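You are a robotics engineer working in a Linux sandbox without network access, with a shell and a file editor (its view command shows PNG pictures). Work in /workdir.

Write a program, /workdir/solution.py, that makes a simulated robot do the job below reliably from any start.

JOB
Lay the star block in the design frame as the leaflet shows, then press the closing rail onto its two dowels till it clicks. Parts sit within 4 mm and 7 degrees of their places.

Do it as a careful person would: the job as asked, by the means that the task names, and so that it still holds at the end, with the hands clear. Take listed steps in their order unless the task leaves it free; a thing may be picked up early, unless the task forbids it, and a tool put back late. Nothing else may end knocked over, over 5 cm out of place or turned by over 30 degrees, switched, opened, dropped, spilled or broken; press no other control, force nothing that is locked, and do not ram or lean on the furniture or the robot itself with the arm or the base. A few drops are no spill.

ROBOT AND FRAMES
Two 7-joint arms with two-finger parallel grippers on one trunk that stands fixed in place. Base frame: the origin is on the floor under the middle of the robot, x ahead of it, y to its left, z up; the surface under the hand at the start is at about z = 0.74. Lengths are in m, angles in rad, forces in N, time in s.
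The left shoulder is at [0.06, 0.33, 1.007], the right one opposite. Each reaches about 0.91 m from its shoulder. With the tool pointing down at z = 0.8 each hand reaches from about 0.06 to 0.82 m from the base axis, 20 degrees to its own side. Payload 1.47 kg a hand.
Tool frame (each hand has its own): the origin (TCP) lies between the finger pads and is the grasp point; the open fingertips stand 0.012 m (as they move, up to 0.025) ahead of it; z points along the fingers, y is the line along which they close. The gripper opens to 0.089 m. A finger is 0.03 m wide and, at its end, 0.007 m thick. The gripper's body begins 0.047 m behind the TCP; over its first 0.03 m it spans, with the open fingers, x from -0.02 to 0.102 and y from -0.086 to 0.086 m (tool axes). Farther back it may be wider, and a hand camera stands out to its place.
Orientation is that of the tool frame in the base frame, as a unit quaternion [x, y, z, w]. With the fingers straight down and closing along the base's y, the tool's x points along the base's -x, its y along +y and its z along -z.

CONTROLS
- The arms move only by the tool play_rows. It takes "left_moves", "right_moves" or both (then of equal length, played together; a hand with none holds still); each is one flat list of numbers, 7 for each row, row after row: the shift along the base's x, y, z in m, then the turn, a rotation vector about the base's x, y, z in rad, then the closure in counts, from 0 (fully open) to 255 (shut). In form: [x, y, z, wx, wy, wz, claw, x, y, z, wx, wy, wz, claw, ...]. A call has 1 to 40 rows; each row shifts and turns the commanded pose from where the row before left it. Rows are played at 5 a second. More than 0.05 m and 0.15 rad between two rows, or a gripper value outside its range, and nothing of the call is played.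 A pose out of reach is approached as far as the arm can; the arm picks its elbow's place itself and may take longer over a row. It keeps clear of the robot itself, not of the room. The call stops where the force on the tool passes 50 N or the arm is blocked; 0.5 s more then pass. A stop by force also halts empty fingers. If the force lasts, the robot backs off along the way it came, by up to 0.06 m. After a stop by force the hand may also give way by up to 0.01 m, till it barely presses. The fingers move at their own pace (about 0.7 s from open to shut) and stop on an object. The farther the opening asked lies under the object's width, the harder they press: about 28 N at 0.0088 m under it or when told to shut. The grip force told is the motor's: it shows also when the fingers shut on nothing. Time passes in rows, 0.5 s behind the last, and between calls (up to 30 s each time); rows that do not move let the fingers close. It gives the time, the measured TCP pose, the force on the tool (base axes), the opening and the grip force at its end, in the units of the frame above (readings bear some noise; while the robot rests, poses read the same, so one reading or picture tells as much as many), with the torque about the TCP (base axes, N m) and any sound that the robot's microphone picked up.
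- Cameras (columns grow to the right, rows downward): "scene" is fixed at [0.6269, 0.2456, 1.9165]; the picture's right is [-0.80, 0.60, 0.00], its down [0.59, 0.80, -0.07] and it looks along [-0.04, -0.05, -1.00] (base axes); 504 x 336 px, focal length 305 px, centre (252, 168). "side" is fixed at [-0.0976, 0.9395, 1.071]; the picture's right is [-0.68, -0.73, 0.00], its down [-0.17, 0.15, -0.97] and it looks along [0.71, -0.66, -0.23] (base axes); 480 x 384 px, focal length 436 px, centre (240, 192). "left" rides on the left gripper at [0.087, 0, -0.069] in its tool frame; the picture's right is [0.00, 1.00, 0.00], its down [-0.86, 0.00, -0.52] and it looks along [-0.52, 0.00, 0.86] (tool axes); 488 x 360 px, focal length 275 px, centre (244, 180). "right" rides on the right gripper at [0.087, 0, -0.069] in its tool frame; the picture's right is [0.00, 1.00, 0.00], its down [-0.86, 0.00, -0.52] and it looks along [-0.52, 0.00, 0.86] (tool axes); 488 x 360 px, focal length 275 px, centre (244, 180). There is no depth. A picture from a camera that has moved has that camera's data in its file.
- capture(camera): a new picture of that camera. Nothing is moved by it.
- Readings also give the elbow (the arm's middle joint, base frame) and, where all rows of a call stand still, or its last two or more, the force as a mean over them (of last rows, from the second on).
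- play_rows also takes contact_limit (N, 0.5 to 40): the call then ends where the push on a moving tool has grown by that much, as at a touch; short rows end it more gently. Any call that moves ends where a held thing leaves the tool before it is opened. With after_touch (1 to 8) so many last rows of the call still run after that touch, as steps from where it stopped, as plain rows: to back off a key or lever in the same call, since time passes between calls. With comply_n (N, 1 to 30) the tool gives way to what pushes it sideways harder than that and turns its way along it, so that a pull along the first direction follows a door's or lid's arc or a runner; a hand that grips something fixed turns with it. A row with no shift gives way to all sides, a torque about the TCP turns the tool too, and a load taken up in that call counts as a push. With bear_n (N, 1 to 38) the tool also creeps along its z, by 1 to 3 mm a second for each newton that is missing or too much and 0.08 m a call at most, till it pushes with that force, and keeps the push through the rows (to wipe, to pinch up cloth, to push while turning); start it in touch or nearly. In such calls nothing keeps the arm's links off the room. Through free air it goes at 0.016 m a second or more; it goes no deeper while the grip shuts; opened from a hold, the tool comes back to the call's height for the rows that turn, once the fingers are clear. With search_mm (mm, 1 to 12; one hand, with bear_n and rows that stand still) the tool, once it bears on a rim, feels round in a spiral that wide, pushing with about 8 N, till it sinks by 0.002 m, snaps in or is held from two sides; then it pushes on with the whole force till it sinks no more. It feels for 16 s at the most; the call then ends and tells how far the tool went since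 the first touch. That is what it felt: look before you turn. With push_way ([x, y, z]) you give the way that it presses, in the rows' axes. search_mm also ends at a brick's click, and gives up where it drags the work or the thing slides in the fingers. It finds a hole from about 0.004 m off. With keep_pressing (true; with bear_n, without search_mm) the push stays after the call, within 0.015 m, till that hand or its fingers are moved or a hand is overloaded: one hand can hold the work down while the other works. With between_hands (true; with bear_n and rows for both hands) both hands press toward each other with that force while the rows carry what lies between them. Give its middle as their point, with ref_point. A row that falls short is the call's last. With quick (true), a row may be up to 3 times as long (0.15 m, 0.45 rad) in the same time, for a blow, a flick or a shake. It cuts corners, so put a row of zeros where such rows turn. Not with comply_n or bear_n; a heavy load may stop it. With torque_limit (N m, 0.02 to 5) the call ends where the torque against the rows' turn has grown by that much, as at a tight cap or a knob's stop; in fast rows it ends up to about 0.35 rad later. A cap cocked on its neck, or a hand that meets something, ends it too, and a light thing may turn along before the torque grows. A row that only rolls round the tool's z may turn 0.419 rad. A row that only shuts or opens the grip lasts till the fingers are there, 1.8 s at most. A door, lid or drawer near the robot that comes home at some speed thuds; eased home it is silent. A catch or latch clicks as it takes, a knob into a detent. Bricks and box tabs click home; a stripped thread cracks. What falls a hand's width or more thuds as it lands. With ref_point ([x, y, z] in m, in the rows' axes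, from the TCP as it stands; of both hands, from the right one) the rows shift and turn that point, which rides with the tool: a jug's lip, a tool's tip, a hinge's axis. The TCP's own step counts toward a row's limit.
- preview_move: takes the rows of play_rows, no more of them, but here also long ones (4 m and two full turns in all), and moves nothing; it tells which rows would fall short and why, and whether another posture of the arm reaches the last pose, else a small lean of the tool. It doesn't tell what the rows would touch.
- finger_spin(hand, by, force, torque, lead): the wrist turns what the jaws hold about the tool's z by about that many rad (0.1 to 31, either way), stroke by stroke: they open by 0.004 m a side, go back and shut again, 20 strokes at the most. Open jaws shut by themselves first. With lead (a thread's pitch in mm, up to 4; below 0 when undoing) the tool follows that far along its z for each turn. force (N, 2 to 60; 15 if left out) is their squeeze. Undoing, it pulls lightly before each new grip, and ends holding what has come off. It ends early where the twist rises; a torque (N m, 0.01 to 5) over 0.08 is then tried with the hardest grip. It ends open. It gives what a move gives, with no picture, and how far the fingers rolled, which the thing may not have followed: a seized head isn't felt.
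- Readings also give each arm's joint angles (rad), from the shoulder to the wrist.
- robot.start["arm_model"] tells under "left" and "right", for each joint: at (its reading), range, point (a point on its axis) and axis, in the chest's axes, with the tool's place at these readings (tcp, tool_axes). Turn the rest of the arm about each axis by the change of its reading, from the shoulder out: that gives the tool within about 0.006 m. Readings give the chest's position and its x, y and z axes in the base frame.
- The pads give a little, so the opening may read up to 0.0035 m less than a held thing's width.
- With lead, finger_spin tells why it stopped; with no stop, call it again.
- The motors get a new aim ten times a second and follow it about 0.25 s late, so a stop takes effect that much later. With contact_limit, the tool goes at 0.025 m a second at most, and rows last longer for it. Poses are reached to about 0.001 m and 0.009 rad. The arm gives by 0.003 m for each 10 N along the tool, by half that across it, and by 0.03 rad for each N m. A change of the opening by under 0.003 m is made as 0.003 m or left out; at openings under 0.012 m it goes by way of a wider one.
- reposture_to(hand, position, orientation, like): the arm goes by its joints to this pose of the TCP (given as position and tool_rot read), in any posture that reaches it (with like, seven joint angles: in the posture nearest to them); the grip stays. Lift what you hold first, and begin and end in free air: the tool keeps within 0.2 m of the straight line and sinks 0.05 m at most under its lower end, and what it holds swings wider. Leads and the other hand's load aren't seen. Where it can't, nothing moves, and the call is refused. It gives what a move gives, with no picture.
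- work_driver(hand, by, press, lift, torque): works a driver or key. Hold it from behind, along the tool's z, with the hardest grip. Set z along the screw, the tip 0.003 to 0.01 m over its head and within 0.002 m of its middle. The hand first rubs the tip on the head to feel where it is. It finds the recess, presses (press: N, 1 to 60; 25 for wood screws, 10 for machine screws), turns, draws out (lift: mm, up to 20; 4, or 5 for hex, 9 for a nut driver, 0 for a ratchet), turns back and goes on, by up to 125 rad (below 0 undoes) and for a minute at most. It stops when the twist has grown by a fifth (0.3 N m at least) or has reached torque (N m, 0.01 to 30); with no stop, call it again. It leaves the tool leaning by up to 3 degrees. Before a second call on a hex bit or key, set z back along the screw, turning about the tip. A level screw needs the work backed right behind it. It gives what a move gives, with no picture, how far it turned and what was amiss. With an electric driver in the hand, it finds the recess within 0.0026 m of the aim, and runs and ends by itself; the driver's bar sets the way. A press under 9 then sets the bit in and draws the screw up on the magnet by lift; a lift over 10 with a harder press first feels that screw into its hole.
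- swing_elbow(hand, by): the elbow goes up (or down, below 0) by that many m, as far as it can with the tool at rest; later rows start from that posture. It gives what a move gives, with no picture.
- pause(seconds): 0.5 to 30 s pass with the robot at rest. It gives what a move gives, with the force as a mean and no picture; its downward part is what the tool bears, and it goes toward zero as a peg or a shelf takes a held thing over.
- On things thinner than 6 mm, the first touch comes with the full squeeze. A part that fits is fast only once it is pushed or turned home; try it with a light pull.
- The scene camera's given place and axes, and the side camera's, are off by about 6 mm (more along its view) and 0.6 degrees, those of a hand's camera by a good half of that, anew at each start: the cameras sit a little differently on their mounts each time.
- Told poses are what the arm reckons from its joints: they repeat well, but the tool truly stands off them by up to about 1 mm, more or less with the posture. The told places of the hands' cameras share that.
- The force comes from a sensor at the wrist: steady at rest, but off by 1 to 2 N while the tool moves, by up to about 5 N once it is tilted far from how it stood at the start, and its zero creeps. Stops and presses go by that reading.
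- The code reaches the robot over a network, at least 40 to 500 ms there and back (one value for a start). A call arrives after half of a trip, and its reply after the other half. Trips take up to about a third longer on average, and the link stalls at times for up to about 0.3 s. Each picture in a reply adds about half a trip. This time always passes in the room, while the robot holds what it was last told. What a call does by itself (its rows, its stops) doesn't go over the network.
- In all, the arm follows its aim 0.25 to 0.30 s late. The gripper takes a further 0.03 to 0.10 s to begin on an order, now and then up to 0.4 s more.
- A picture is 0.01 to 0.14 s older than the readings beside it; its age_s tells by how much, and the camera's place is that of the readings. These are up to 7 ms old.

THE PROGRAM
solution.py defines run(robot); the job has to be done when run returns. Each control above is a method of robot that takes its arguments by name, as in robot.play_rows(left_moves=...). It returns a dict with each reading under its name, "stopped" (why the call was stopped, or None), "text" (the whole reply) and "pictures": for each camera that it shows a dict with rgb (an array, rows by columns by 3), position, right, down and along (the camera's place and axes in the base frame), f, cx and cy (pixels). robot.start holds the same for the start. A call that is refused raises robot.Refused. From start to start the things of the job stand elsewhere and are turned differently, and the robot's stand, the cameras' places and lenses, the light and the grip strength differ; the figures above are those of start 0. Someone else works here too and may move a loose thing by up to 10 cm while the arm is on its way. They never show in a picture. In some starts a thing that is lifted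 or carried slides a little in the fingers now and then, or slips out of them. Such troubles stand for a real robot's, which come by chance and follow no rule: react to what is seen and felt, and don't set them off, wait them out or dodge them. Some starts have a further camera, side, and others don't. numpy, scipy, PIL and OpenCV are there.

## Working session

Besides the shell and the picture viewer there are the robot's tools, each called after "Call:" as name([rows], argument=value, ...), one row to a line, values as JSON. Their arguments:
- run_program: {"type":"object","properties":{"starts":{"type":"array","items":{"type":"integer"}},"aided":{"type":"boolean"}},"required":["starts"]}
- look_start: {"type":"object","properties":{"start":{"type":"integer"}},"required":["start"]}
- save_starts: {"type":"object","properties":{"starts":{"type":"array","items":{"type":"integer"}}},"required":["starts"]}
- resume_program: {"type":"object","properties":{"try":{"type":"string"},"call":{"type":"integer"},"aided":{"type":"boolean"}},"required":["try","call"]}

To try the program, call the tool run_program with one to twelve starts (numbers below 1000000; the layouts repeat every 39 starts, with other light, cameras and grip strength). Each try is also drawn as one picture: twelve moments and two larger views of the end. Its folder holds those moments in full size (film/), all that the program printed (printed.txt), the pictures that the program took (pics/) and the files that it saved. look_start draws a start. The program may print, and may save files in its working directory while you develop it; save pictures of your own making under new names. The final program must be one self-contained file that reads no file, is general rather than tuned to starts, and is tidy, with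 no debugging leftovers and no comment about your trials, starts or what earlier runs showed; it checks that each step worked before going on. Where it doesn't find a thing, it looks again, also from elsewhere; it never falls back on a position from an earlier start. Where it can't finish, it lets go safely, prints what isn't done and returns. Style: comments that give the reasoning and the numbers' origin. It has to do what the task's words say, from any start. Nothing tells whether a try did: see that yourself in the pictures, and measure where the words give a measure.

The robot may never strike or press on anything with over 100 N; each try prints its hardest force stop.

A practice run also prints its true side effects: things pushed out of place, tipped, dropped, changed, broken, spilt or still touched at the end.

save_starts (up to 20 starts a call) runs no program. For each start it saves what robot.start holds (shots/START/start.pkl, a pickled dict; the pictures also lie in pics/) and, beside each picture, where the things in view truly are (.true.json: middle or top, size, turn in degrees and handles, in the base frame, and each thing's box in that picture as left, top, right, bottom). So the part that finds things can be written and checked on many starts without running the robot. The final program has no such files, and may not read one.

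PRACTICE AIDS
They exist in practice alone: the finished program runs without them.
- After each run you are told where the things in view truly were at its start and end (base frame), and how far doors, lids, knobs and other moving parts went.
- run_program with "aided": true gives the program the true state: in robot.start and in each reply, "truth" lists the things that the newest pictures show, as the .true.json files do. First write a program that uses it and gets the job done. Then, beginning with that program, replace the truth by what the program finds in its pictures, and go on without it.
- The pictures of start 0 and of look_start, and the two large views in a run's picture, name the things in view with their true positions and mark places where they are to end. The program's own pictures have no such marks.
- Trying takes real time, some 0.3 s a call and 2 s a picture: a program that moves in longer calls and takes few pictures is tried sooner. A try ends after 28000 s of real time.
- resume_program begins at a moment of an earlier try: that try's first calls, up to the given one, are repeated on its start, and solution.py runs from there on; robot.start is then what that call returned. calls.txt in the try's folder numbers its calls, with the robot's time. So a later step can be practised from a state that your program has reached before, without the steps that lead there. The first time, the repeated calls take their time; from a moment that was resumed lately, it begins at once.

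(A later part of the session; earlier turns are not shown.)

View /workdir/v/a.png

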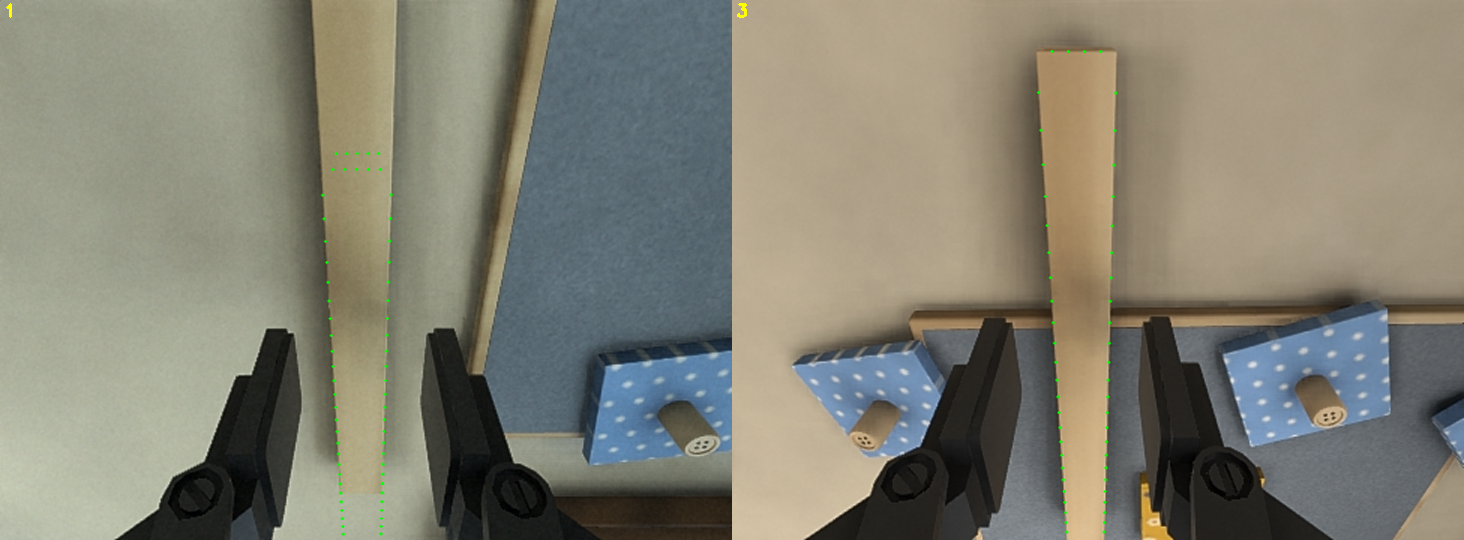

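```bash
cd /workdir && cat build.sh && wc src/*.py && cat src/a_head.py src/b_shapes.py src/c_vision.py
```

```text
#!/bin/sh
cd /workdir
cat src/a_head.py src/b_shapes.py src/c_vision.py src/d_arm.py src/e_plan.py src/f_job.py > solution.py
[ "$1" = final ] || cat src/z_debug.py >> solution.py
[ -f "tests/$1.py" ] && cat "tests/$1.py" >> solution.py
python3 -m py_compile solution.py && wc -l solution.py
   83   272  2155 src/a_head.py
  181  1194  8604 src/b_shapes.py
  438  3098 23600 src/c_vision.py
  159   968  7931 src/d_arm.py
  119   951  6432 src/e_plan.py
  579  3475 28794 src/f_job.py
   66   588  4453 src/z_debug.py
 1625 10546 81969 total
import contextlib
import itertools

import cv2
import numpy as np
from scipy.optimize import least_squares
from scipy.spatial.transform import Rotation

MM, DEG = 1e-3, np.pi / 180
UP = np.array([0.0, 0.0, 1.0])
TABLE_Z = 0.74


# ---------------------------------------------------------------- geometry

def wrap(angle):
    return (angle + np.pi) % (2 * np.pi) - np.pi


def unit(v):
    return v / np.linalg.norm(v)


def rot(vector):
    return cv2.Rodrigues(np.array(vector, float))[0]


def rot_z(angle):
    return rot([0, 0, angle])


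def rotvec(matrix):
    return Rotation.from_matrix(matrix).as_rotvec()


class Pose:
    """A rigid placing: pose(points) maps points, pose * other chains two."""

    def __init__(self, p=(0, 0, 0), R=None):
        self.p = np.array(p, float)
        self.R = np.eye(3) if R is None else R

    def __call__(self, points):
        return np.asarray(points) @ self.R.T + self.p

    def __mul__(self, other):
        return Pose(self(other.p), self.R @ other.R)

    def inv(self):
        return Pose(-self.R.T @ self.p, self.R.T)

    def shifted(self, by):
        return Pose(self.p + by, self.R)

    def raised(self, by):
        return self.shifted(by * UP)

    def backed(self, by):
        """A tool pose drawn back along its fingers."""
        return self.shifted(-by * self.R[:, 2])

    def near(self, other, shift, turn):
        return np.linalg.norm(self.p - other.p) < shift and np.linalg.norm(rotvec(self.R @ other.R.T)) < turn

    @property
    def yaw(self):
        """Heading of the x axis once the z axis is swung upright (or straight down)."""
        R, sign = self.R, np.sign(self.R[2, 2])
        return np.arctan2(R[1, 0] - sign * R[0, 1], R[0, 0] + sign * R[1, 1])

    @property
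    def tilt(self):
        return np.arccos(min(1.0, abs(self.R[2, 2])))


def flat(x, y, z, yaw):
    return Pose([x, y, z], rot_z(yaw))


# The hand camera in the tool frame, as given: its axes are right, down and along,
# and it looks 31 degrees back toward the fingers.
CAMERA_PITCH = np.arctan2(0.5157, 0.8568)
CAMERA = Pose([0.087, 0, -0.069], rot([0, -CAMERA_PITCH, 0]) @ rot_z(np.pi / 2))


# ---------------------------------------------------------------- the kit

def rect(x0, x1, y0, y1):
    return np.array([[x0, y0], [x1, y0], [x1, y1], [x0, y1]], float)


def disc(radius, x=0.0, y=0.0, sides=16):
    """A polygon whose sides touch the circle."""
    a = np.arange(sides) * 2 * np.pi / sides
    return [x, y] + radius / np.cos(np.pi / sides) * np.c_[np.cos(a), np.sin(a)]


def outward(polygon):
    """Unit normals of the sides of an anticlockwise polygon."""
    e = np.roll(polygon, -1, 0) - polygon
    return np.c_[e[:, 1], -e[:, 0]] / np.linalg.norm(e, axis=1)[:, None]


def beyond(polygon, points):
    """How far points lie outside a convex polygon's nearest side (below 0: inside)."""
    n = outward(polygon)
    return (points @ n.T - (n * polygon).sum(1)).max(-1)


def at_height(points, z):
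    return np.c_[points, np.full(len(points), z)]


class Prism:
    """A convex polygon drawn out from z0 to z1, kept as half spaces."""

    def __init__(self, polygon, z0, z1):
        self.polygon, self.z0, self.z1 = polygon, z0, z1
        n = outward(polygon)
        self.normals = np.r_[at_height(n, 0), [UP, -UP]]
        self.offsets = np.r_[(n * polygon).sum(1), z1, -z0]
        self.corners = np.r_[at_height(polygon, z0), at_height(polygon, z1)]

    def distance(self, points):
        return (points @ self.normals.T - self.offsets).max(-1)

    def hides(self, points, eye, margin):
        """Which sight lines from the points to the eye pass through the grown prism."""
        gap = points @ self.normals.T - self.offsets - margin
        rate = (eye - points) @ self.normals.T
        t = -gap / np.where(np.abs(rate) < 1e-12, 1e-12, rate)
        return np.where(rate < 0, t, 0).max(1).clip(0) < np.where(rate >= 0, t, 1).min(1).clip(None, 1)


class Shape:
    """Prisms, with sample points along the edges that a camera may see.

    The first prism is the body; its top face has the thing's colour. Each
    sample has a point, a direction, its side face's normal, and `rise`: the
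    height from it to that face's other edge (0 for a printed line).
    """

    def __init__(self, prisms, symmetry=1, spacing=3 * MM, lines=()):
        self.prisms, self.symmetry = prisms, symmetry
        self.outline, self.top = prisms[0].polygon, prisms[0].z1
        self.radius = np.linalg.norm(self.outline, axis=1).max()
        self.pivot = 0.75 * prisms[-1].z1 * UP   # where the fingers hold it
        rows = []
        for index, prism in enumerate(prisms):
            height = prism.z1 - prism.z0
            for a, b, n in zip(prism.polygon, np.roll(prism.polygon, -1, 0), outward(prism.polygon)):
                for z, rise in ((prism.z1, -height), (prism.z0, height)):
                    for xy in self.along(a, b, spacing):
                        probe = np.r_[xy + n * MM, z + np.sign(rise) * MM]
                        if all(other.distance(probe) > 0 for other in prisms):   # no joint
                            rows.append([*xy, z, *unit(b - a), 0, *n, 0, rise, index])
        for a, b in np.array(lines).reshape(-1, 2, 2):
            rows += [[*xy, self.top, *unit(b - a), 0, 0, 0, 0, 0, -1] for xy in self.along(a, b, spacing)]
        rows = np.array(rows)
        self.points, self.directions, self.normals = rows[:, 0:3], rows[:, 3:6], rows[:, 6:9]
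        self.rise, self.on_body = rows[:, 9], rows[:, 10] == 0
        grid = np.mgrid[-self.radius:self.radius:spacing, -self.radius:self.radius:spacing].reshape(2, -1).T
        self.face = at_height(grid[beyond(self.outline, grid) < -2.5 * MM], self.top)

    def hides(self, points, eye, margin):
        return np.any([prism.hides(points, eye, margin) for prism in self.prisms], 0)

    def distance(self, points):
        return np.min([prism.distance(points) for prism in self.prisms], 0)

    def turns(self, pose):
        """The poses in which the shape looks the same."""
        return [pose * flat(0, 0, 0, 2 * np.pi * k / self.symmetry) for k in range(self.symmetry)]

    def turned_like(self, pose, other):
        return min(self.turns(pose), key=lambda turn: abs(wrap(turn.yaw - other.yaw)))

    @staticmethod
    def along(a, b, spacing):
        """Points along a side that stay clear of its corners."""
        count = min(int(np.linalg.norm(b - a) / spacing) - 1, 30)
        shares = np.arange(1, count + 1) / (count + 1) if count > 0 else np.array([0.5])
        return a + shares[:, None] * (b - a)


# Sizes of the kit, measured from close pictures of it. A patch's origin is
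# under its knob, which stands at the square's middle or the triangle's incentre.
PATCH_THICK, KNOB_TOP, KNOB_RADIUS = 6 * MM, 22 * MM, 6.7 * MM
KNOB = Prism(disc(KNOB_RADIUS), PATCH_THICK, KNOB_TOP)
# The knob's top is a button: four dark holes in a ring of plain wood.
BUTTON_HOLES, BUTTON_RING = rect(-1.4 * MM, 1.4 * MM, -1.4 * MM, 1.4 * MM), disc(3.5 * MM, sides=8)
HALF, LEG = 31.1 * MM, 61.3 * MM
INRADIUS = LEG * (1 - 0.5 ** 0.5)
SQUARE = Shape([Prism(rect(-HALF, HALF, -HALF, HALF), 0, PATCH_THICK), KNOB], 4)
TRIANGLE = Shape([Prism(np.array([[0, 0], [LEG, 0], [0, LEG]]) - INRADIUS, 0, PATCH_THICK), KNOB])
RAIL_HALF, RAIL_WIDTH, RAIL_HEIGHT = 115.8 * MM, 19.7 * MM, 15.8 * MM
RAIL, TIPPED_RAIL = (Shape([Prism(rect(-RAIL_HALF, RAIL_HALF, -width / 2, width / 2), 0, height)], 2)
                     for width, height in ((RAIL_WIDTH, RAIL_HEIGHT), (RAIL_HEIGHT, RAIL_WIDTH)))

BOARD_THICK = 8 * MM   # of the two boards that the parts lie on and around

# The frame's origin is the middle of its floor; x points away from the open side.
CELL, INNER, OUTER = 63.6 * MM, 96.1 * MM, 115.8 * MM
FLOOR_HEIGHT, WALL_HEIGHT = 19 * MM, 8 * MM
DOWEL_X, DOWEL_Y, DOWEL_RADIUS, DOWEL_HEIGHT = -105.7 * MM, 85 * MM, 4 * MM, 12 * MM
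FLOOR_Z = TABLE_Z + FLOOR_HEIGHT
DOWEL_TOPS = np.array([[DOWEL_X, y, DOWEL_HEIGHT] for y in (DOWEL_Y, -DOWEL_Y)])
WALLS = [rect(INNER, OUTER, -OUTER, OUTER), rect(-95.7 * MM, INNER, INNER, OUTER),
         rect(-95.7 * MM, INNER, -OUTER, -INNER)]
FRAME = Shape(
    [Prism(rect(-95.7 * MM, INNER, -INNER, INNER), -0.5 * MM, 0),
     Prism(rect(-OUTER, OUTER, -OUTER, OUTER), -FLOOR_HEIGHT, -0.2 * MM)]
    + [Prism(wall, 0, WALL_HEIGHT) for wall in WALLS]
    + [Prism(disc(DOWEL_RADIUS, DOWEL_X, y, 12), 0, DOWEL_HEIGHT) for y in (DOWEL_Y, -DOWEL_Y)],
    spacing=5 * MM,
    lines=[np.array([[-INNER, s], [INNER, s]])[:, ::k] for s in (CELL / 2, -CELL / 2) for k in (1, -1)])

# The leaflet leans back on a wedge. Its origin is the middle of its foot, with x into it;
# the wedge is a prism along y, so LEAFLET_AXES stands it on the table.
LEAFLET_HALF, LEAFLET_DEPTH, LEAFLET_HEIGHT = 0.21, 0.193, 0.265
LEAFLET_SLOPE = np.arctan2(LEAFLET_HEIGHT, LEAFLET_DEPTH)
LEAFLET = Shape([Prism(np.array([[0, 0], [LEAFLET_DEPTH, 0], [LEAFLET_DEPTH, LEAFLET_HEIGHT]]),
                       -LEAFLET_HALF, LEAFLET_HALF)], spacing=0.05)
LEAFLET_AXES = Pose(R=rot([np.pi / 2, 0, 0]))

SHAPES = {"blue": SQUARE, "yellow": SQUARE, "red": TRIANGLE, "white": TRIANGLE,
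          "rail": RAIL, "frame": FRAME}


def star_block():
    """The leaflet's steps in their order, as (kind, pose in the frame): far row, middle row, near row.

    Cells count from -1 to 1, away from the open side and to the left. A split cell is
    given by the corner that holds its red triangle's right angle; the white one is opposite.
    """
    red_corners = {(1, 0): (-1, -1), (0, 1): (1, -1), (0, -1): (-1, 1), (-1, 0): (1, 1)}
    slots = []
    for row in (1, 0, -1):
        for column in (1, -1, 0):   # the middle one last: it then has the whole row's slack
            x, y = row * CELL, column * CELL
            if (row, column) not in red_corners:
                slots.append(("blue" if row else "yellow", flat(x, y, 0, 0)))
                continue
            red = np.array(red_corners[row, column])
            for kind, corner in sorted((("red", red), ("white", -red)), key=lambda half: -half[1][0]):
                knob = [x, y] + corner * (HALF - INRADIUS)
                slots.append((kind, flat(*knob, 0, np.arctan2(-corner[1], -corner[0]) - np.pi / 4)))
    return slots


SLOTS = star_block()
RAIL_PLACE = flat(DOWEL_X, 0, 0, np.pi / 2)


def gaps(polygon, other, shifts):
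    """The gap between two convex polygons, for each shift of the first (below 0: overlap)."""
    def widest(a, b, by):
        n = outward(a)
        return ((b @ n.T).min(0) - (n * a).sum(1) + by @ n.T).max(1)
    return np.maximum(widest(other, polygon, shifts), widest(polygon, other, -shifts))


def footprint(shape, pose):
    return pose(at_height(shape.outline, 0))[:, :2]


# ---------------------------------------------------------------- pictures

def ramp(x, zero, one):
    return np.clip((x - zero) / (one - zero), 0, 1)


def band(x, low, high, soft):
    return ramp(x, low - soft, low + soft) * ramp(x, high + soft, high - soft)


# Likeness (0 to 1) of a pixel to each material, from its warmth (log R/B),
# greenness (log G over the mean of R and B) and log brightness, all taken
# relative to the table top, which cancels the camera's cast and exposure.
# The limits lie midway between materials; white is nearest to the grey felt.
COLOURS = {
    "blue": lambda w, g, b: ramp(w, -0.39, -0.52),
    "yellow": lambda w, g, b: ramp(w, 0.40, 0.65) * ramp(g, 0.04, 0.14),
    "red": lambda w, g, b: ramp(g, -0.085, -0.15),
    "white": lambda w, g, b: (ramp(w + 0.1 * b, -0.35, -0.30) * ramp(w, -0.07, -0.15)
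                              * band(g, -0.08, 0.0, 0.02) * ramp(b, -1.0, -0.8)),
    "rail": lambda w, g, b: band(w, 0.075, 0.55, 0.04) * band(g, -0.03, 0.12, 0.015),
    "frame": lambda w, g, b: ramp(w, 0.0, 0.08) * band(g, -0.12, -0.025, 0.015) * ramp(b, -0.2, -0.35),
    "table": lambda w, g, b: band(w, -0.08, 0.07, 0.02) * band(g, -0.035, 0.035, 0.01) * ramp(b, -0.6, -0.4),
}
WOOD = "rail"   # the knobs and dowels are of the rail's wood


def fingertip(opening):
    """The tips ride on 55 mm links: 25 mm ahead of the TCP at 18 mm opening, 12 mm at full."""
    return np.sqrt(0.055 ** 2 - (opening / 2 - 0.009) ** 2) - 0.030


def finger_prisms(opening):
    """Each finger's end, its thicker root and its linkage, in the tool frame."""
    prisms = []
    for side in (1, -1):
        for back, thick, half in ((0, 7 * MM, 15 * MM), (19 * MM, 12 * MM, 16 * MM), (48 * MM, 26 * MM, 19 * MM)):
            y0, y1 = sorted((side * opening / 2, side * (opening / 2 + thick)))
            prisms.append(Prism(rect(-half, half, y0, y1), -0.07, fingertip(opening) - back))
    return prisms


class View:
    """One picture of a hand camera, with the camera's and the tool's pose."""

    def __init__(self, picture, tool, mount, opening, table_colour):
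        self.rgb = picture["rgb"].astype(np.float32)
        self.f = picture["f"]
        self.centre = np.array([picture["cx"], picture["cy"]]) - 0.5   # in array indices
        u, _, vt = np.linalg.svd(np.array([picture[k] for k in ("right", "down", "along")]).T)
        self.told = Pose(picture["position"], u @ vt)
        self.tool, self.opening, self.camera = tool, opening, self.told * mount
        self.clear = np.ones(self.rgb.shape[:2], np.float32)   # 0 on the fingers
        for prism in finger_prisms(opening):
            hull = cv2.convexHull(self.project(self.tool(prism.corners)).round().astype(np.int32))
            cv2.fillConvexPoly(self.clear, hull, 0)
        self.clear = cv2.erode(self.clear, np.ones((9, 9)))
        log = np.log(cv2.GaussianBlur(self.rgb, (0, 0), 0.8) + 4)
        tone = np.dstack([log[..., 0] - log[..., 2], log[..., 1] - log[..., ::2].mean(2), log.mean(2)])
        self.table_colour = self.find_table_colour(tone, table_colour)
        self.tone = tone - self.table_colour
        self.maps = {}

    def find_table_colour(self, tone, known):
        """At first the commonest colour of the picture's brighter half; later only what is close to that."""
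        pixels = tone[::3, ::3][self.clear[::3, ::3] > 0]
        if known is None:
            pixels = pixels[pixels[:, 2] > np.median(pixels[:, 2])]
            known = max(pixels[::40], key=lambda p: (np.abs(pixels[:, :2] - p[:2]) < [0.03, 0.015]).all(1).sum())
        for _ in range(2):
            like = pixels[(np.abs(pixels - known) < [0.05, 0.025, 0.6]).all(1)]
< truncated lines 353-444 >
...     score[self.line] = np.pad(np.minimum(light[:, 6:], light[:, :-6]) - light[:, 3:-3], ((0, 0), (3, 3)))
        peak = (score >= np.roll(score, 1, 1)) & (score > np.roll(score, -1, 1)) & (np.abs(steps) <= reach)
        best = (score * peak * np.exp(-0.5 * (steps / reach) ** 2)).argmax(1).clip(1, len(steps) - 2)
        k = np.arange(len(best))
        a, b, c = score[k, best - 1], score[k, best], score[k, best + 1]
        # The parabola through three scores places the peak; 9 grey levels stand above the grain.
        return steps[best] + 0.25 * (a - c) / np.minimum(a - 2 * b + c, -1e-6), peak[k, best] & (b > 9)

    def add_button(self, pose, offsets, found):
        """The button's middle, where it shows within 4 mm, counts as two strong samples. It settles the tilt."""
        places = np.mgrid[-4:4.1:0.2, -4:4.1:0.2].reshape(2, -1).T * MM
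        holes, wood = (self.view.sample(self.view.tone, self.view.project(
            pose(at_height(places, KNOB_TOP)[:, None] + at_height(marks, 0))))[..., 2]
            for marks in (BUTTON_HOLES, BUTTON_RING))
        darker = wood.min(1) - holes.mean(1)
        middle, seen = pose(KNOB_TOP * UP), pose(np.r_[places[darker.argmax()], KNOB_TOP])
        self.points, self.across = np.r_[self.points, [KNOB_TOP * UP] * 2], np.r_[self.across, np.eye(2)]
        self.uv, self.weights = np.r_[self.uv, [self.view.project(middle)] * 2], np.r_[self.weights, 10, 10]
        return np.r_[offsets, self.view.project(seen) - self.uv[-1]], np.r_[found, [darker.max() > 0.12] * 2]

    def errors(self, points, offsets):
        """Distances (px) of points from the edges at these offsets, and their gradients by the points."""
        view = self.view
        q = (points - view.camera.p) @ view.camera.R
        slope = np.c_[self.across, -(self.across * q[:, :2]).sum(1) / q[:, 2]] * view.f / q[:, 2:]
        return ((view.project(points) - self.uv) * self.across).sum(1) - offsets, slope @ view.camera.R.T


class Fit:
    """A thing's pose in a picture, and how well the picture bears it out (each 0 to 1).

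    share: how much of its top face shows; colour: of that face; support: edges that
    agree; outline: where its colour ends as it should; mark: its knob, or the rail's end.
    """

    def __init__(self, view, kind, shape, pose, others):
        self.view, self.kind, self.pose = view, kind, pose
        edges, rim = (Edges(view, shape, pose, others, outline) for outline in (False, True))
        self.points = edges.points
        self.share = view.sees(pose(shape.face), others).mean()
        self.colour = view.likeness(kind, pose(shape.face), [(shape, pose.shifted(-MM * pose.R[:, 2])), *others])
        self.support = self.outline = self.mark = 0.0
        if len(edges.points) >= 8:
            offsets, found = edges.contrast_peaks(2.0)
            sharp = found * np.exp(-0.5 * (offsets / 0.8) ** 2)
            self.support = np.average(sharp, weights=edges.weights)
        if shape is not FRAME and min(len(edges.points), rim.on_body.sum()) >= 8:
            agree = np.abs(rim.colour_ends(kind, 7.0)[0]) < 1.8 + 0.6 * MM * view.pixels_per_metre(pose.p)
            self.outline = agree.mean()
            if kind == "rail":   # where it abuts other wood, only contrast shows its end
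                ends = [values[np.abs(samples.points[:, 0]) > RAIL_HALF - MM]
                        for samples, values in ((rim, agree), (edges, sharp))]
                self.mark = max(end.sum() / max(len(end), 4) for end in ends)
            else:
                self.mark = view.likeness(WOOD, pose(at_height(disc(3 * MM), KNOB_TOP)), others)
        self.score = self.support + self.outline


def fit(view, kind, guess, spread, others=(), reach=8 * MM, axes=np.eye(3), coloured=True, shape=None):
    """Moves a shape from a guess, up to about reach off, until its edges lie on the picture's.

    spread says how far it may well lie from the guess: three shifts (mm) and
    three turns (degrees) along the axes. Colour draws it near, contrast places it.
    """
    shape, pose = shape or SHAPES[kind], guess
    stiffness = np.kron(np.eye(2), axes.T) / (np.array(spread) * np.repeat([MM, DEG], 3))[:, None]
    stiffness = stiffness.T @ stiffness
    stages = [(reach * share, coloured and kind != "frame") for share in (1, 1, 0.8, 0.6, 0.4)]
    for stage_reach, by_colour in stages + [(MM, False), (0.0, False)]:
        edges = Edges(view, shape, pose, others, by_colour)
        if len(edges.points) < 8:
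            continue
        pixels = max(3.0 if by_colour else 2.0, stage_reach * view.pixels_per_metre(pose.p))
        offsets, found = edges.colour_ends(kind, pixels) if by_colour else edges.contrast_peaks(pixels)
        if KNOB in shape.prisms:
            offsets, found = edges.add_button(pose, offsets, found)
        scale = 0.3 * pixels   # errors beyond this count less and less
        for _ in range(3):
            points, pivot = pose(edges.points), pose(shape.pivot)
            errors, slope = edges.errors(points, offsets)
            weights = found * edges.weights / (1 + (errors / scale) ** 2) / (1.5 * scale) ** 2
            J = np.c_[slope, np.cross(points - pivot, slope)]
            off = np.r_[pivot - guess(shape.pivot), rotvec(pose.R @ guess.R.T)]
            step = -np.linalg.solve(J.T @ (J * weights[:, None]) + stiffness, J.T @ (weights * errors) + stiffness @ off)
            R = rot(step[3:]) @ pose.R
            pose = Pose(pivot + step[:3] - R @ shape.pivot, R)
    return Fit(view, kind, shape, pose, others)


def best_fit(view, kind, guesses, *details, **options):
    """Tries guesses in turn until the picture bears one out well."""
    fits = []
    for guess in guesses:
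        fits.append(fit(view, kind, guess, *details, **options))
        if fits[-1].support > 0.8 and (kind == "frame" or fits[-1].outline > 0.8):
            break
    return max(fits, key=lambda f: f.score)


def ring(radius):
    """No offset, then six level offsets all round."""
    return np.r_[np.zeros((1, 3)), at_height(disc(radius, sides=6), 0)]


def fit_frame(view, guess, others=(), depths=(0,)):
    """The frame's edges run side by side, so a fit must start within 3 mm; depths (mm) shift it along the view."""
    guesses = [guess.shifted(d + depth * MM * view.camera.R[:, 2]) for d in ring(5 * MM) for depth in depths]
    return best_fit(view, "frame", guesses, (4, 4, 4, 0.4, 0.4, 2), others, 3 * MM)


def fit_loose(view, kind, guess, others=()):
    """A loose thing lies flat, or leans on a board's edge; then one corner of a triangle is like another."""
    if kind == "rail":
        # Its roll hardly shows, and the closing pads undo what there is of it.
        # Its shadow on the table has much the same colour, so contrast alone gets a try too.
        fits = [fit(view, kind, guess, (30, 30, 4, 0.1, 3, 30), others, reach, guess.R, coloured, shape)
                for shape in (RAIL, TIPPED_RAIL) for reach, coloured in ((8 * MM, True), (3 * MM, False))]
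        return max(fits, key=lambda f: f.score - 0.1 * (f in fits[2:]))   # on its side only after a fall
    guesses = [guess] + [Pose(guess.p, rot(turn) @ guess.R) for turn in ring(15 * DEG)[1:]]
    if SHAPES[kind] is TRIANGLE:
        guesses += [guess * flat(0, 0, 0, turn) for turn in (135 * DEG, -135 * DEG)]
    return best_fit(view, kind, guesses, (30, 30, 4, 10, 10, 30), others)


def fit_held(view, kind, guess):
    """The flat pads fix a held thing across them, but it may slide and turn between them."""
    across, upright = view.tool.R[:, 1], guess.R[:, 2]
    options = {"reach": 6 * MM, "axes": np.c_[unit(np.cross(across, upright)), across, upright]}
    if kind == "rail":
        shape = TIPPED_RAIL if is_tipped(view.opening) else RAIL
        return fit(view, kind, guess, (5, 0.5, 1.5, 0.5, 3, 0.5), shape=shape, **options)
    # The fingers hide too much of a patch to tell a small tilt, so a tilt has to fit clearly better.
    level = fit(view, kind, guess, (3, 0.5, 2, 0.3, 0.3, 8), **options)
    pivot = SHAPES[kind].pivot
    turns = [rot(axis * 18 * DEG) @ guess.R for axis in (0 * UP, upright, -upright, across, -across)]
    turned = best_fit(view, kind, [Pose(guess(pivot) - R @ pivot, R) for R in turns], (3, 0.5, 2, 1, 6, 8), **options)
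    return turned if turned.score > level.score + 0.2 else level


def is_tipped(opening):
    """Whether fingers at this opening hold a rail that lay on its side."""
    return opening < (RAIL_WIDTH + RAIL_HEIGHT) / 2


def shows_holes(rail):
    """Whether a rail lies upside down: its blind holes, 9 mm wide, are then dark spots on top."""
    for middle in (DOWEL_Y, -DOWEL_Y):
        line = rail.pose(np.array([[middle + step * MM, 0, RAIL_HEIGHT] for step in range(-12, 13)]))
        light = rail.view.sample(rail.view.tone, rail.view.project(line))[:, 2]
        if rail.view.sees(line).all() and min(light[0], light[-1]) - light.min() > 0.5:
            return True
    return False


def camera_mount(fits):
    """The camera's true pose on its told one: that under which all views agree on the frame.

    Gives it with the frame's pose and the worst disagreement that is left.
    """
    def errors(x):
        mount, frame, gaps = Pose(x[:3], rot(x[3:6])), flat(*x[6:]), []
        for f in fits:
            points = f.points[np.linspace(0, len(f.points) - 1, 20).astype(int)]
            seen = f.view.told * mount * f.view.camera.inv() * f.pose
            gaps += list((seen(points) - frame(points)).ravel() / (3 * MM))
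        # The mount is off by about 4 mm, more along its view, and 0.4 degrees; the table's height is given.
        return np.r_[gaps, x[:3] / MM / [4, 4, 7], x[3:6] / (0.4 * DEG), (x[8] - FLOOR_Z) / (1.5 * MM)]

    first = fits[0].pose
    result = least_squares(errors, np.r_[np.zeros(6), first.p, first.yaw], x_scale=MM)
    return Pose(result.x[:3], rot(result.x[3:6])), flat(*result.x[6:]), 3 * MM * np.abs(result.fun[:-7]).max()


# ---------------------------------------------------------------- searching the table

PIXEL = 2 * MM   # of the top-down maps


def square_grid(half):
    steps = np.arange(-int(half / PIXEL), int(half / PIXEL) + 1) * PIXEL
    return np.dstack(np.meshgrid(steps, steps, indexing="ij"))


def matches(view, kind, middle, half, template, radius, yaws):
    """Lays a colour's map on the level plane through middle and gives the best places in it.

    template(points) gives where the colour is and where it is not, about a place.
    """
    xy = square_grid(half) + middle[:2]
    image = view.colour(kind, view.project(at_height(xy.reshape(-1, 2), middle[2])).reshape(xy.shape)) / 2
    if image.clip(0).sum() < 25:
        return []
    scores = []
    for yaw in yaws:
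        inside, around = template(square_grid(radius) @ rot_z(yaw)[:2, :2])
        kernel = (inside / inside.sum() - around / around.sum()).astype(np.float32)
        scores.append(cv2.filter2D(image, -1, kernel))
    best, which = np.max(scores, 0), np.argmax(scores, 0)
    peaks = np.argwhere((best > 0.3) & (best == cv2.dilate(best, np.ones((21, 21)))))
    peaks = sorted(map(tuple, peaks), key=lambda ij: -best[ij])
    return [flat(*xy[ij], middle[2], yaws[which[ij]]) for ij in peaks]


def plausible(found):
    """Outline, colour and, on a patch, the wooden knob must all be there: the quilt has none."""
    lies = found.pose.tilt < 50 * DEG and -0.01 < found.pose.p[2] - TABLE_Z < 0.045
    pure = found.colour > (0.9 if found.kind == "rail" else 0.75)   # a board's rim is of the same wood
    return lies and pure and found.share > 0.55 and found.score > 1.4 and found.mark > 0.35


def find_things(view, kind, middle, half, frame, others=()):
    """All things of a kind that lie within half (m) of middle in this view, the clearest first."""
    shape = SHAPES[kind]

    def template(points):
        out = beyond(shape.outline, points)
        return ramp(out, 0, -2 * MM), band(out, 3 * MM, 9 * MM, MM)

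    def resting(top):
        """The pose under a top face; over the frame, the same sight line ends higher."""
        sight = top.p - view.camera.p
        higher = top.shifted(sight / sight[2] * FLOOR_HEIGHT)
        return (higher if np.abs(frame.inv()(higher.p)[:2]).max() < OUTER else top).raised(-shape.top)

    level = np.r_[middle[:2], TABLE_Z + BOARD_THICK / 2 + shape.top]
    yaws = np.arange(0, 360 / shape.symmetry, 3 if shape is RAIL else 10) * DEG
    places = [place for place in map(resting, matches(view, kind, level, half, template, shape.radius + 0.012, yaws))
              if view.likeness(kind, place(shape.face)) > 0.55 and view.sees(place(shape.face), others).mean() > 0.5]
    fits = [fit_loose(view, kind, place, others) for place in places[:8]]
    things = []
    for found in sorted(filter(plausible, fits), key=lambda f: -f.score - f.colour):
        if all(np.linalg.norm(found.pose.p - t.pose.p) > 0.6 * shape.radius for t in things):
            things.append(found)
    return things


def find_frame(view, middle, half, known, contents):
    """The frame is a brown ring; the side with the two pale dowels is the open one.

    Once it is known, it is taken to face about as before, since contents(pose) may hide its marks.
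    """
    def template(points):
        out = np.abs(points).max(-1)
        return band(out, INNER, OUTER, MM), band(out, 0.08, 0.09, MM) + band(out, 0.124, 0.134, MM)

    top = np.r_[middle[:2], FLOOR_Z + WALL_HEIGHT / 2]
    for place in matches(view, "frame", top, half, template, 0.19, np.arange(0, 90, 2) * DEG)[:1]:
        guess = flat(*place.p[:2], FLOOR_Z, place.yaw)
        turns = SQUARE.turns(guess) if known is None else [SQUARE.turned_like(guess, known)]
        fits = [fit_frame(view, turn, contents(turn)) for turn in turns]
        return max(fits, key=lambda f: f.support + 0.1 * view.likeness(WOOD, f.pose(DOWEL_TOPS)))
    return None


def find_leaflet(views, frame):
    """The leaflet's footprint behind the frame: white paper rises from its foot, and
    at its sides some view shows bare table just outside it, but none just inside."""
    def foot(inset):
        return at_height(np.c_[np.full(20, inset), np.linspace(-0.19, 0.19, 20)], 0)

    def sides(inset):
        return np.array([[x, s * (LEAFLET_HALF - inset), 0] for x in np.linspace(0.01, 0.12, 12) for s in (1, -1)])

    def shown(kind, points):
        return np.array([view.colour(kind, view.project(places[:, None] + points)) for view in views])

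    step = 7 * MM
    places, best = frame(at_height(np.mgrid[0.08:0.36:step, -0.15:0.15:step].reshape(2, -1).T, -FLOOR_HEIGHT)), []
    for yaw in frame.yaw + np.arange(-24, 25, 3) * DEG:
        turn = rot_z(yaw).T
        score = sum(sign * (shown("white", foot(sign * step) @ turn).sum((0, 2))
                            - shown("table", sides(sign * step) @ turn).max(0).sum(1)) for sign in (1, -1))
        best.append((score.max(), flat(*places[score.argmax()], yaw)))
    return max(best, key=lambda pair: pair[0])[1]
```

```bash
cd /workdir && cat src/d_arm.py src/e_plan.py
```

```text
# ---------------------------------------------------------------- the arms

class Setback(Exception):
    """A step did not go as planned; the job has to look again."""


FULL_OPENING = 0.0888
STRETCH_LIMIT = 0.642     # of 0.649 m from shoulder to wrist with a straight elbow
TWIST_LIMIT = 155 * DEG   # the last joint ends at 175 degrees
HOVER, CLOSE = 0.09, 0.03   # the hand looks from this far behind a grasp
STILL = [np.zeros(6)] * 2   # rows that let the arm catch up with its aim
REST_JOINTS = [-0.7, -0.35, 0.0, 2.1, 0.0, 1.35, 0.0]   # elbow up, wrist bent down; the same for both arms
PLAY_TO_PICK, PLAY_TO_LEAVE = 16 * MM, 7 * MM   # the opening, over the width of what is gripped


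def grip_width(kind):
    return RAIL_WIDTH if kind == "rail" else 2 * KNOB_RADIUS


def tool_axes(heading, pitch=0.0):
    """Fingers down, with the camera toward heading; pitch leans the fingers that way."""
    return rot_z(heading) @ np.diag([1.0, -1.0, -1.0]) @ rot([0, pitch, 0])


class Arm:
    def __init__(self, robot, side):
        self.robot, self.side = robot, side
        self.sign = 1 if side == "left" else -1
        self.shoulder = np.add(robot.start["chest position"], robot.start["arm_model"][side]["point"][0])
        rest = np.array([0.33, 0.56 * self.sign, 1.05])   # high up, out of the other arm's way
        self.rest = Pose(rest, tool_axes(self.bearing(rest)))
        self.mount, self.table_colour = Pose(), None
        self.bias = None   # once calibrated: how much this arm reckons the frame off its common place
        self.closure, self.sounds = 0, []
        self.load = self.held = None   # the kind of thing in the fingers, and its pose in the tool frame
        self.origin = None             # where that thing lay
        self.shortfalls = 0            # since the arm was last parked
        self.read(robot.start)

    def listen(self, reply):
        self.sounds += [line for line in reply["text"].splitlines() if line.startswith("heard")]
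        return reply

    def read(self, reply):
        own = {key[len(self.side) + 1:]: value for key, value in reply.items() if key.startswith(self.side)}
        self.pose = Pose(own["position"], Rotation.from_quat(own["tool_rot"]).as_matrix())
        self.opening, self.force, self.joints = own["width"], np.array(own["ft_force"]), own["joint angles"]
        return self.listen(reply)

    def look(self):
        picture = self.listen(self.robot.capture(camera=self.side))["pictures"][self.side]
        view = View(picture, self.pose, self.mount, self.opening, self.table_colour)
        if self.table_colour is None:
            self.table_colour = view.table_colour
        return view

    def bearing(self, point):
        return np.arctan2(point[1] - self.shoulder[1], point[0] - self.shoulder[0])

    def twist(self, pose):
        """About the last joint's angle: 0 with the camera on the side away from the shoulder."""
        return wrap(pose.yaw - self.bearing(pose.p))

    def stretch(self, pose):
        """From shoulder to wrist. By the arm model, the wrist is 0.247 m behind the TCP and 0.076 m aside."""
        to_hand = pose.backed(0.247).p - self.shoulder
        along = to_hand @ pose.R[:, 2]
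        return np.hypot(along, np.sqrt(to_hand @ to_hand - along ** 2) - 0.076)

    def reaches(self, pose):
        return self.stretch(pose) < STRETCH_LIMIT and abs(self.twist(pose)) < TWIST_LIMIT

    def flipped(self):
        """Fingers that lean far outward may take the wrist through straight, which turns the last joint by half."""
        return self.joints[5] < 0

    def awkward(self):
        """The arm picks its own posture, and may drift to within 0.6 rad of a joint's end."""
        return self.flipped() or (np.abs(self.joints)[[0, 1, 2, 4]] > [2.45, 1.42, 2.45, 2.45]).any()

    def hovers_over(self, grip):
        return self.pose.near(grip.backed(HOVER), 0.03, 12 * DEG)

    def viewpoint(self, point, distance, twist=0.0, pitch=CAMERA_PITCH):
        """A tool pose that shows a point just above the picture's middle, or the nearest in reach."""
        R = tool_axes(self.bearing(point) + twist, pitch)
        pose = Pose(point - R @ CAMERA(distance * unit([0, -0.1, 1])), R)
        while self.stretch(pose) > STRETCH_LIMIT - 0.015:
            pose = pose.shifted(0.01 * unit((self.shoulder - pose.p) * [1, 1, 0]))
        return pose

    def way(self, start, goal, step=0.045):
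        """Poses a row apart (0.05 m and 0.15 rad at most), turning the way round that the last joint allows."""
        joint = 0 if self.flipped() else self.sign * self.joints[6]
        twist = joint + wrap(self.twist(start) - joint)
        turn = self.twist(goal) - twist + wrap(self.bearing(goal.p) - self.bearing(start.p))
        lean = rotvec(rot_z(-turn) @ goal.R @ start.R.T)
        rows = int(max(np.linalg.norm(goal.p - start.p) / step, np.hypot(turn, np.linalg.norm(lean)) / 0.14)) + 1
        return [Pose(start.p + t * (goal.p - start.p), rot_z(t * turn) @ rot(t * lean) @ start.R)
                for t in np.arange(rows + 1) / rows]

    def send(self, rows, **options):
        """Plays rows of shift and turn, and gives the reason for a stop, if there was one."""
        moves = [float(number) for row in rows[:40] for number in (*row, self.closure)]
        return self.read(self.robot.play_rows(**{self.side + "_moves": moves}, **options))["stopped"]

    def play(self, rows, **options):
        """Tells whether the rows ran to their end. Any stop but a touch that was asked for is a setback."""
        stopped = self.send(rows, **options)
        if stopped and "as much as was asked" not in stopped:
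            raise Setback(stopped)
        return not stopped

    def glide(self, goal, step=0.045, **options):
        way = self.way(self.pose, goal, step)
        rows = [(*(b.p - a.p), *rotvec(b.R @ a.R.T)) for a, b in zip(way, way[1:])]
        return self.play(rows + STILL, **options)

    def move(self, goal):
        """Through free air. A long way takes more than one call."""
        for _ in range(3):
            self.glide(goal)
            if self.pose.near(goal, 3 * MM, 2 * DEG):
                return
        self.shortfalls += 1
        raise Setback(f"the {self.side} hand fell short of its aim")

    def feel(self, goal, force, step=2 * MM):
        """Toward goal until something pushes back with force. The stop comes 0.25 s late, hence short rows."""
        return self.glide(goal, step, contact_limit=force)

    def set_opening(self, opening, now=False):
        """Takes effect with the next move, or now, with the arm at rest."""
        self.closure = round(255 * (1 - opening / FULL_OPENING))
        if now:
            self.play(STILL)

    def holds(self):
        """The pads give a little, and a rail on its side is 4 mm narrower."""
        return self.load is not None and abs(self.opening - grip_width(self.load)) < 5 * MM

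    def release(self):
        """Opens just enough to stay clear of the neighbours, and draws the fingers out lengthwise."""
        self.load = None
        self.set_opening(min(self.opening + PLAY_TO_LEAVE, FULL_OPENING), now=True)
        self.move(self.pose.backed(HOVER))

    def park(self):
        """The posture wanders from move to move, which costs reach; at rest it is put right."""
        if not self.pose.near(self.rest, 0.02, 0.2):
            with contextlib.suppress(Setback):   # then the way by the joints below gets it there
                self.move(self.rest)
        if np.abs(np.subtract(self.joints, REST_JOINTS)).max() > 0.7:
            with contextlib.suppress(self.robot.Refused):   # with a load there may be no such way
                self.read(self.robot.reposture_to(hand=self.side, position=self.rest.p.tolist(), like=REST_JOINTS,
                                                  orientation=Rotation.from_matrix(self.rest.R).as_quat().tolist()))
        self.shortfalls = 0


# ---------------------------------------------------------------- choosing a grasp

CARRY_Z = FLOOR_Z + KNOB_TOP + 0.012   # a load's underside clears the laid knobs at this height


class Grasp:
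    """Tool poses on a thing, with the fingertips' lowest edge at height over its underside.

    The fingers lean by pitch toward heading; the more they lean, the nearer to their lower
    corner they take it. With roll they come down leaning sideways (pick), until the lower
    finger stands on the table 2.5 mm beside the rail, and then roll that into line (hold).
    """

    def __init__(self, kind, cost, height, heading, pitch, ahead=0.0, roll=0.0):
        R, tip, place = tool_axes(0, pitch), fingertip(0.018), flat(0, 0, 0, heading) * flat(ahead, 0, 0, 0)
        touch, lowest = R @ [-0.012 * min(1, pitch / (40 * DEG)), 0, tip], R @ [-0.015, 0, tip]
        self.pick = self.hold = place * Pose([-touch[0], 0, height - lowest[2]], R)
        self.cost, self.roll, self.opening = cost, roll, grip_width(kind) + PLAY_TO_PICK
        if roll:
            self.opening -= 4 * MM   # or the upper finger would stand too high
            half, R = self.opening / 2, rot([roll, 0, 0]) @ R
            tips = [0, np.sign(roll) * (half * np.cos(roll) - RAIL_WIDTH / 2 - 2.5 * MM), (half + 7 * MM) * abs(np.sin(roll))]
            self.pick = place * Pose(tips, R).backed(fingertip(self.opening))


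def grasps(kind):
    """Upright fingers are best, but leaning them outward adds up to 0.18 m of reach."""
    pitches = np.array([15, 25, 35, 45, 55, 62]) * DEG
    if kind != "rail":
        return [Grasp(kind, pitch ** 2 + 2 * ramp(pitch, 45 * DEG, 62 * DEG), PATCH_THICK + 3.5 * MM, heading, pitch)
                for heading in np.arange(0, 360, 15) * DEG for pitch in (5 * DEG, *pitches)]
    # Off its middle, so that the camera sees one end, and best above the patches beside its place.
    places = [(20 * abs(ahead - 0.04), heading, ahead)
              for heading in (0, np.pi) for ahead in (0.04, 0.065, 0.09, -0.05, -0.075)]
    straight = [Grasp(kind, cost + 4 * pitch ** 2 + 100 * (8 * MM - height), height, heading, pitch, ahead)
                for cost, heading, ahead in places for pitch in (0, *pitches) for height in (8 * MM, 4 * MM)]
    # A far rail that lies crosswise is only reached with the fingers leaning sideways.
    rolled = [Grasp(kind, cost + 1.5 + 15 * roll ** 2, 4 * MM, heading, 0, ahead, side * roll)
              for cost, heading, ahead in places for roll in np.arange(8, 31, 3) * DEG for side in (1, -1)]
    return straight + rolled


def box_points(xs, ys, zs):
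    return np.array([[x, s * y, z] for x in xs for y in ys for z in zs for s in (1, -1)])


def hand_points(opening):
    """Points on the fingers, close enough together to meet a knob, and on the palm and the camera."""
    tip, inner = fingertip(opening), opening / 2
    return np.r_[box_points(np.linspace(-0.015, 0.015, 5), (inner, inner + 7 * MM), tip - np.array([0, 0.009, 0.018])),
                 box_points((-0.016, 0, 0.016), (inner + 12 * MM,), tip - np.array([0.02, 0.035])),
                 box_points((-0.02, 0.02), (0, 0.035, 0.07), (-0.047, -0.077)),
                 box_points((-0.045, 0.045), (0, 0.045), (-0.09, -0.15, -0.22)),
                 box_points((0.06, 0.105), (0, 0.04), (-0.047, -0.11))]


def crowding(points, obstacles):
    """A cost for coming within 8 mm of the (shape, pose) obstacles, and within 30 mm of the leaflet."""
    cost = 0.0
    for shape, pose in obstacles:
        local = pose.inv()(points)
        if shape is LEAFLET:   # it is placed to about 15 mm
            cost += (max(0.03 - shape.distance(local).min(), 0) / 0.012) ** 2
        elif np.linalg.norm(local, axis=1).min() < shape.radius + 0.03:
            gap = shape.distance(local).min()
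            cost += ramp(gap, 8 * MM, 0) ** 2 + 20 * ramp(gap, MM, -4 * MM)
    return cost


def strain(arm, grip, lift):
    """A cost for nearing the arm's limits at a tool pose, behind it and over it; infinite beyond them.

    Under a stretch of 0.2 m the elbow is folded flat.
    """
    stretches = [arm.stretch(pose) for pose in (grip, grip.backed(HOVER), grip.raised(lift))]
    twist = abs(arm.twist(grip))
    if max(stretches) > STRETCH_LIMIT - 0.003 or twist > TWIST_LIMIT - 12 * DEG:
        return np.inf
    return (0.5 * ramp(max(stretches), 0.58, STRETCH_LIMIT) ** 2 + 3 * ramp(min(stretches), 0.29, 0.17) ** 2
            + 0.4 * (twist / (120 * DEG)) ** 4)


class Plan:
    """One hand takes a thing, at the tool pose grip, and leaves it at goal, at the tool pose drop."""

    def __init__(self, cost, arm, thing, grasp, goal):
        self.cost, self.arm, self.thing, self.grasp, self.goal = cost, arm, thing, grasp, goal
        self.grip, self.drop = thing.pose * grasp.pick, goal * grasp.hold
        # Turning fingers that lean by more than 25 degrees swings the wrist through straight.
        turn = abs(arm.twist(self.grip) - arm.twist(self.drop))
        self.cost += ramp(grasp.hold.tilt, 25 * DEG, 45 * DEG) * turn / (90 * DEG)


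def choose_plan(arms, thing, goals, obstacles, failed):
    """The cheapest way for one hand to take a thing to one of the (cost, pose) goals, or None.

    failed lists tool poses at which something went wrong; others are preferred.
    """
    plans = []
    for arm, grasp in itertools.product(arms, grasps(thing.kind)):
        grip = thing.pose * grasp.pick
        cost = grasp.cost + strain(arm, grip, CARRY_Z - thing.pose.p[2])
        if cost < np.inf:
            cost += 0.15 * (not arm.hovers_over(grip))   # staying saves a second look
            plans += [Plan(cost + more + strain(arm, goal * grasp.hold, CARRY_Z - goal.p[2]), arm, thing, grasp, goal)
                      for more, goal in goals]
    best, limit = None, 25   # beyond that the hand would run into something
    for plan in sorted(plans, key=lambda plan: plan.cost):
        if plan.cost >= limit:
            break
        for tool, opening in ((plan.grip, plan.grasp.opening), (plan.drop, grip_width(thing.kind) + PLAY_TO_LEAVE)):
            points = hand_points(opening)
            plan.cost += crowding(np.concatenate([tool.backed(back)(points) for back in (0, 0.012, CLOSE)]), obstacles)
            plan.cost += 0.7 * sum(tool.near(pose, 0.02, 35 * DEG) for pose in failed)
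        if plan.cost < limit:
            best, limit = plan, plan.cost
    return best
```

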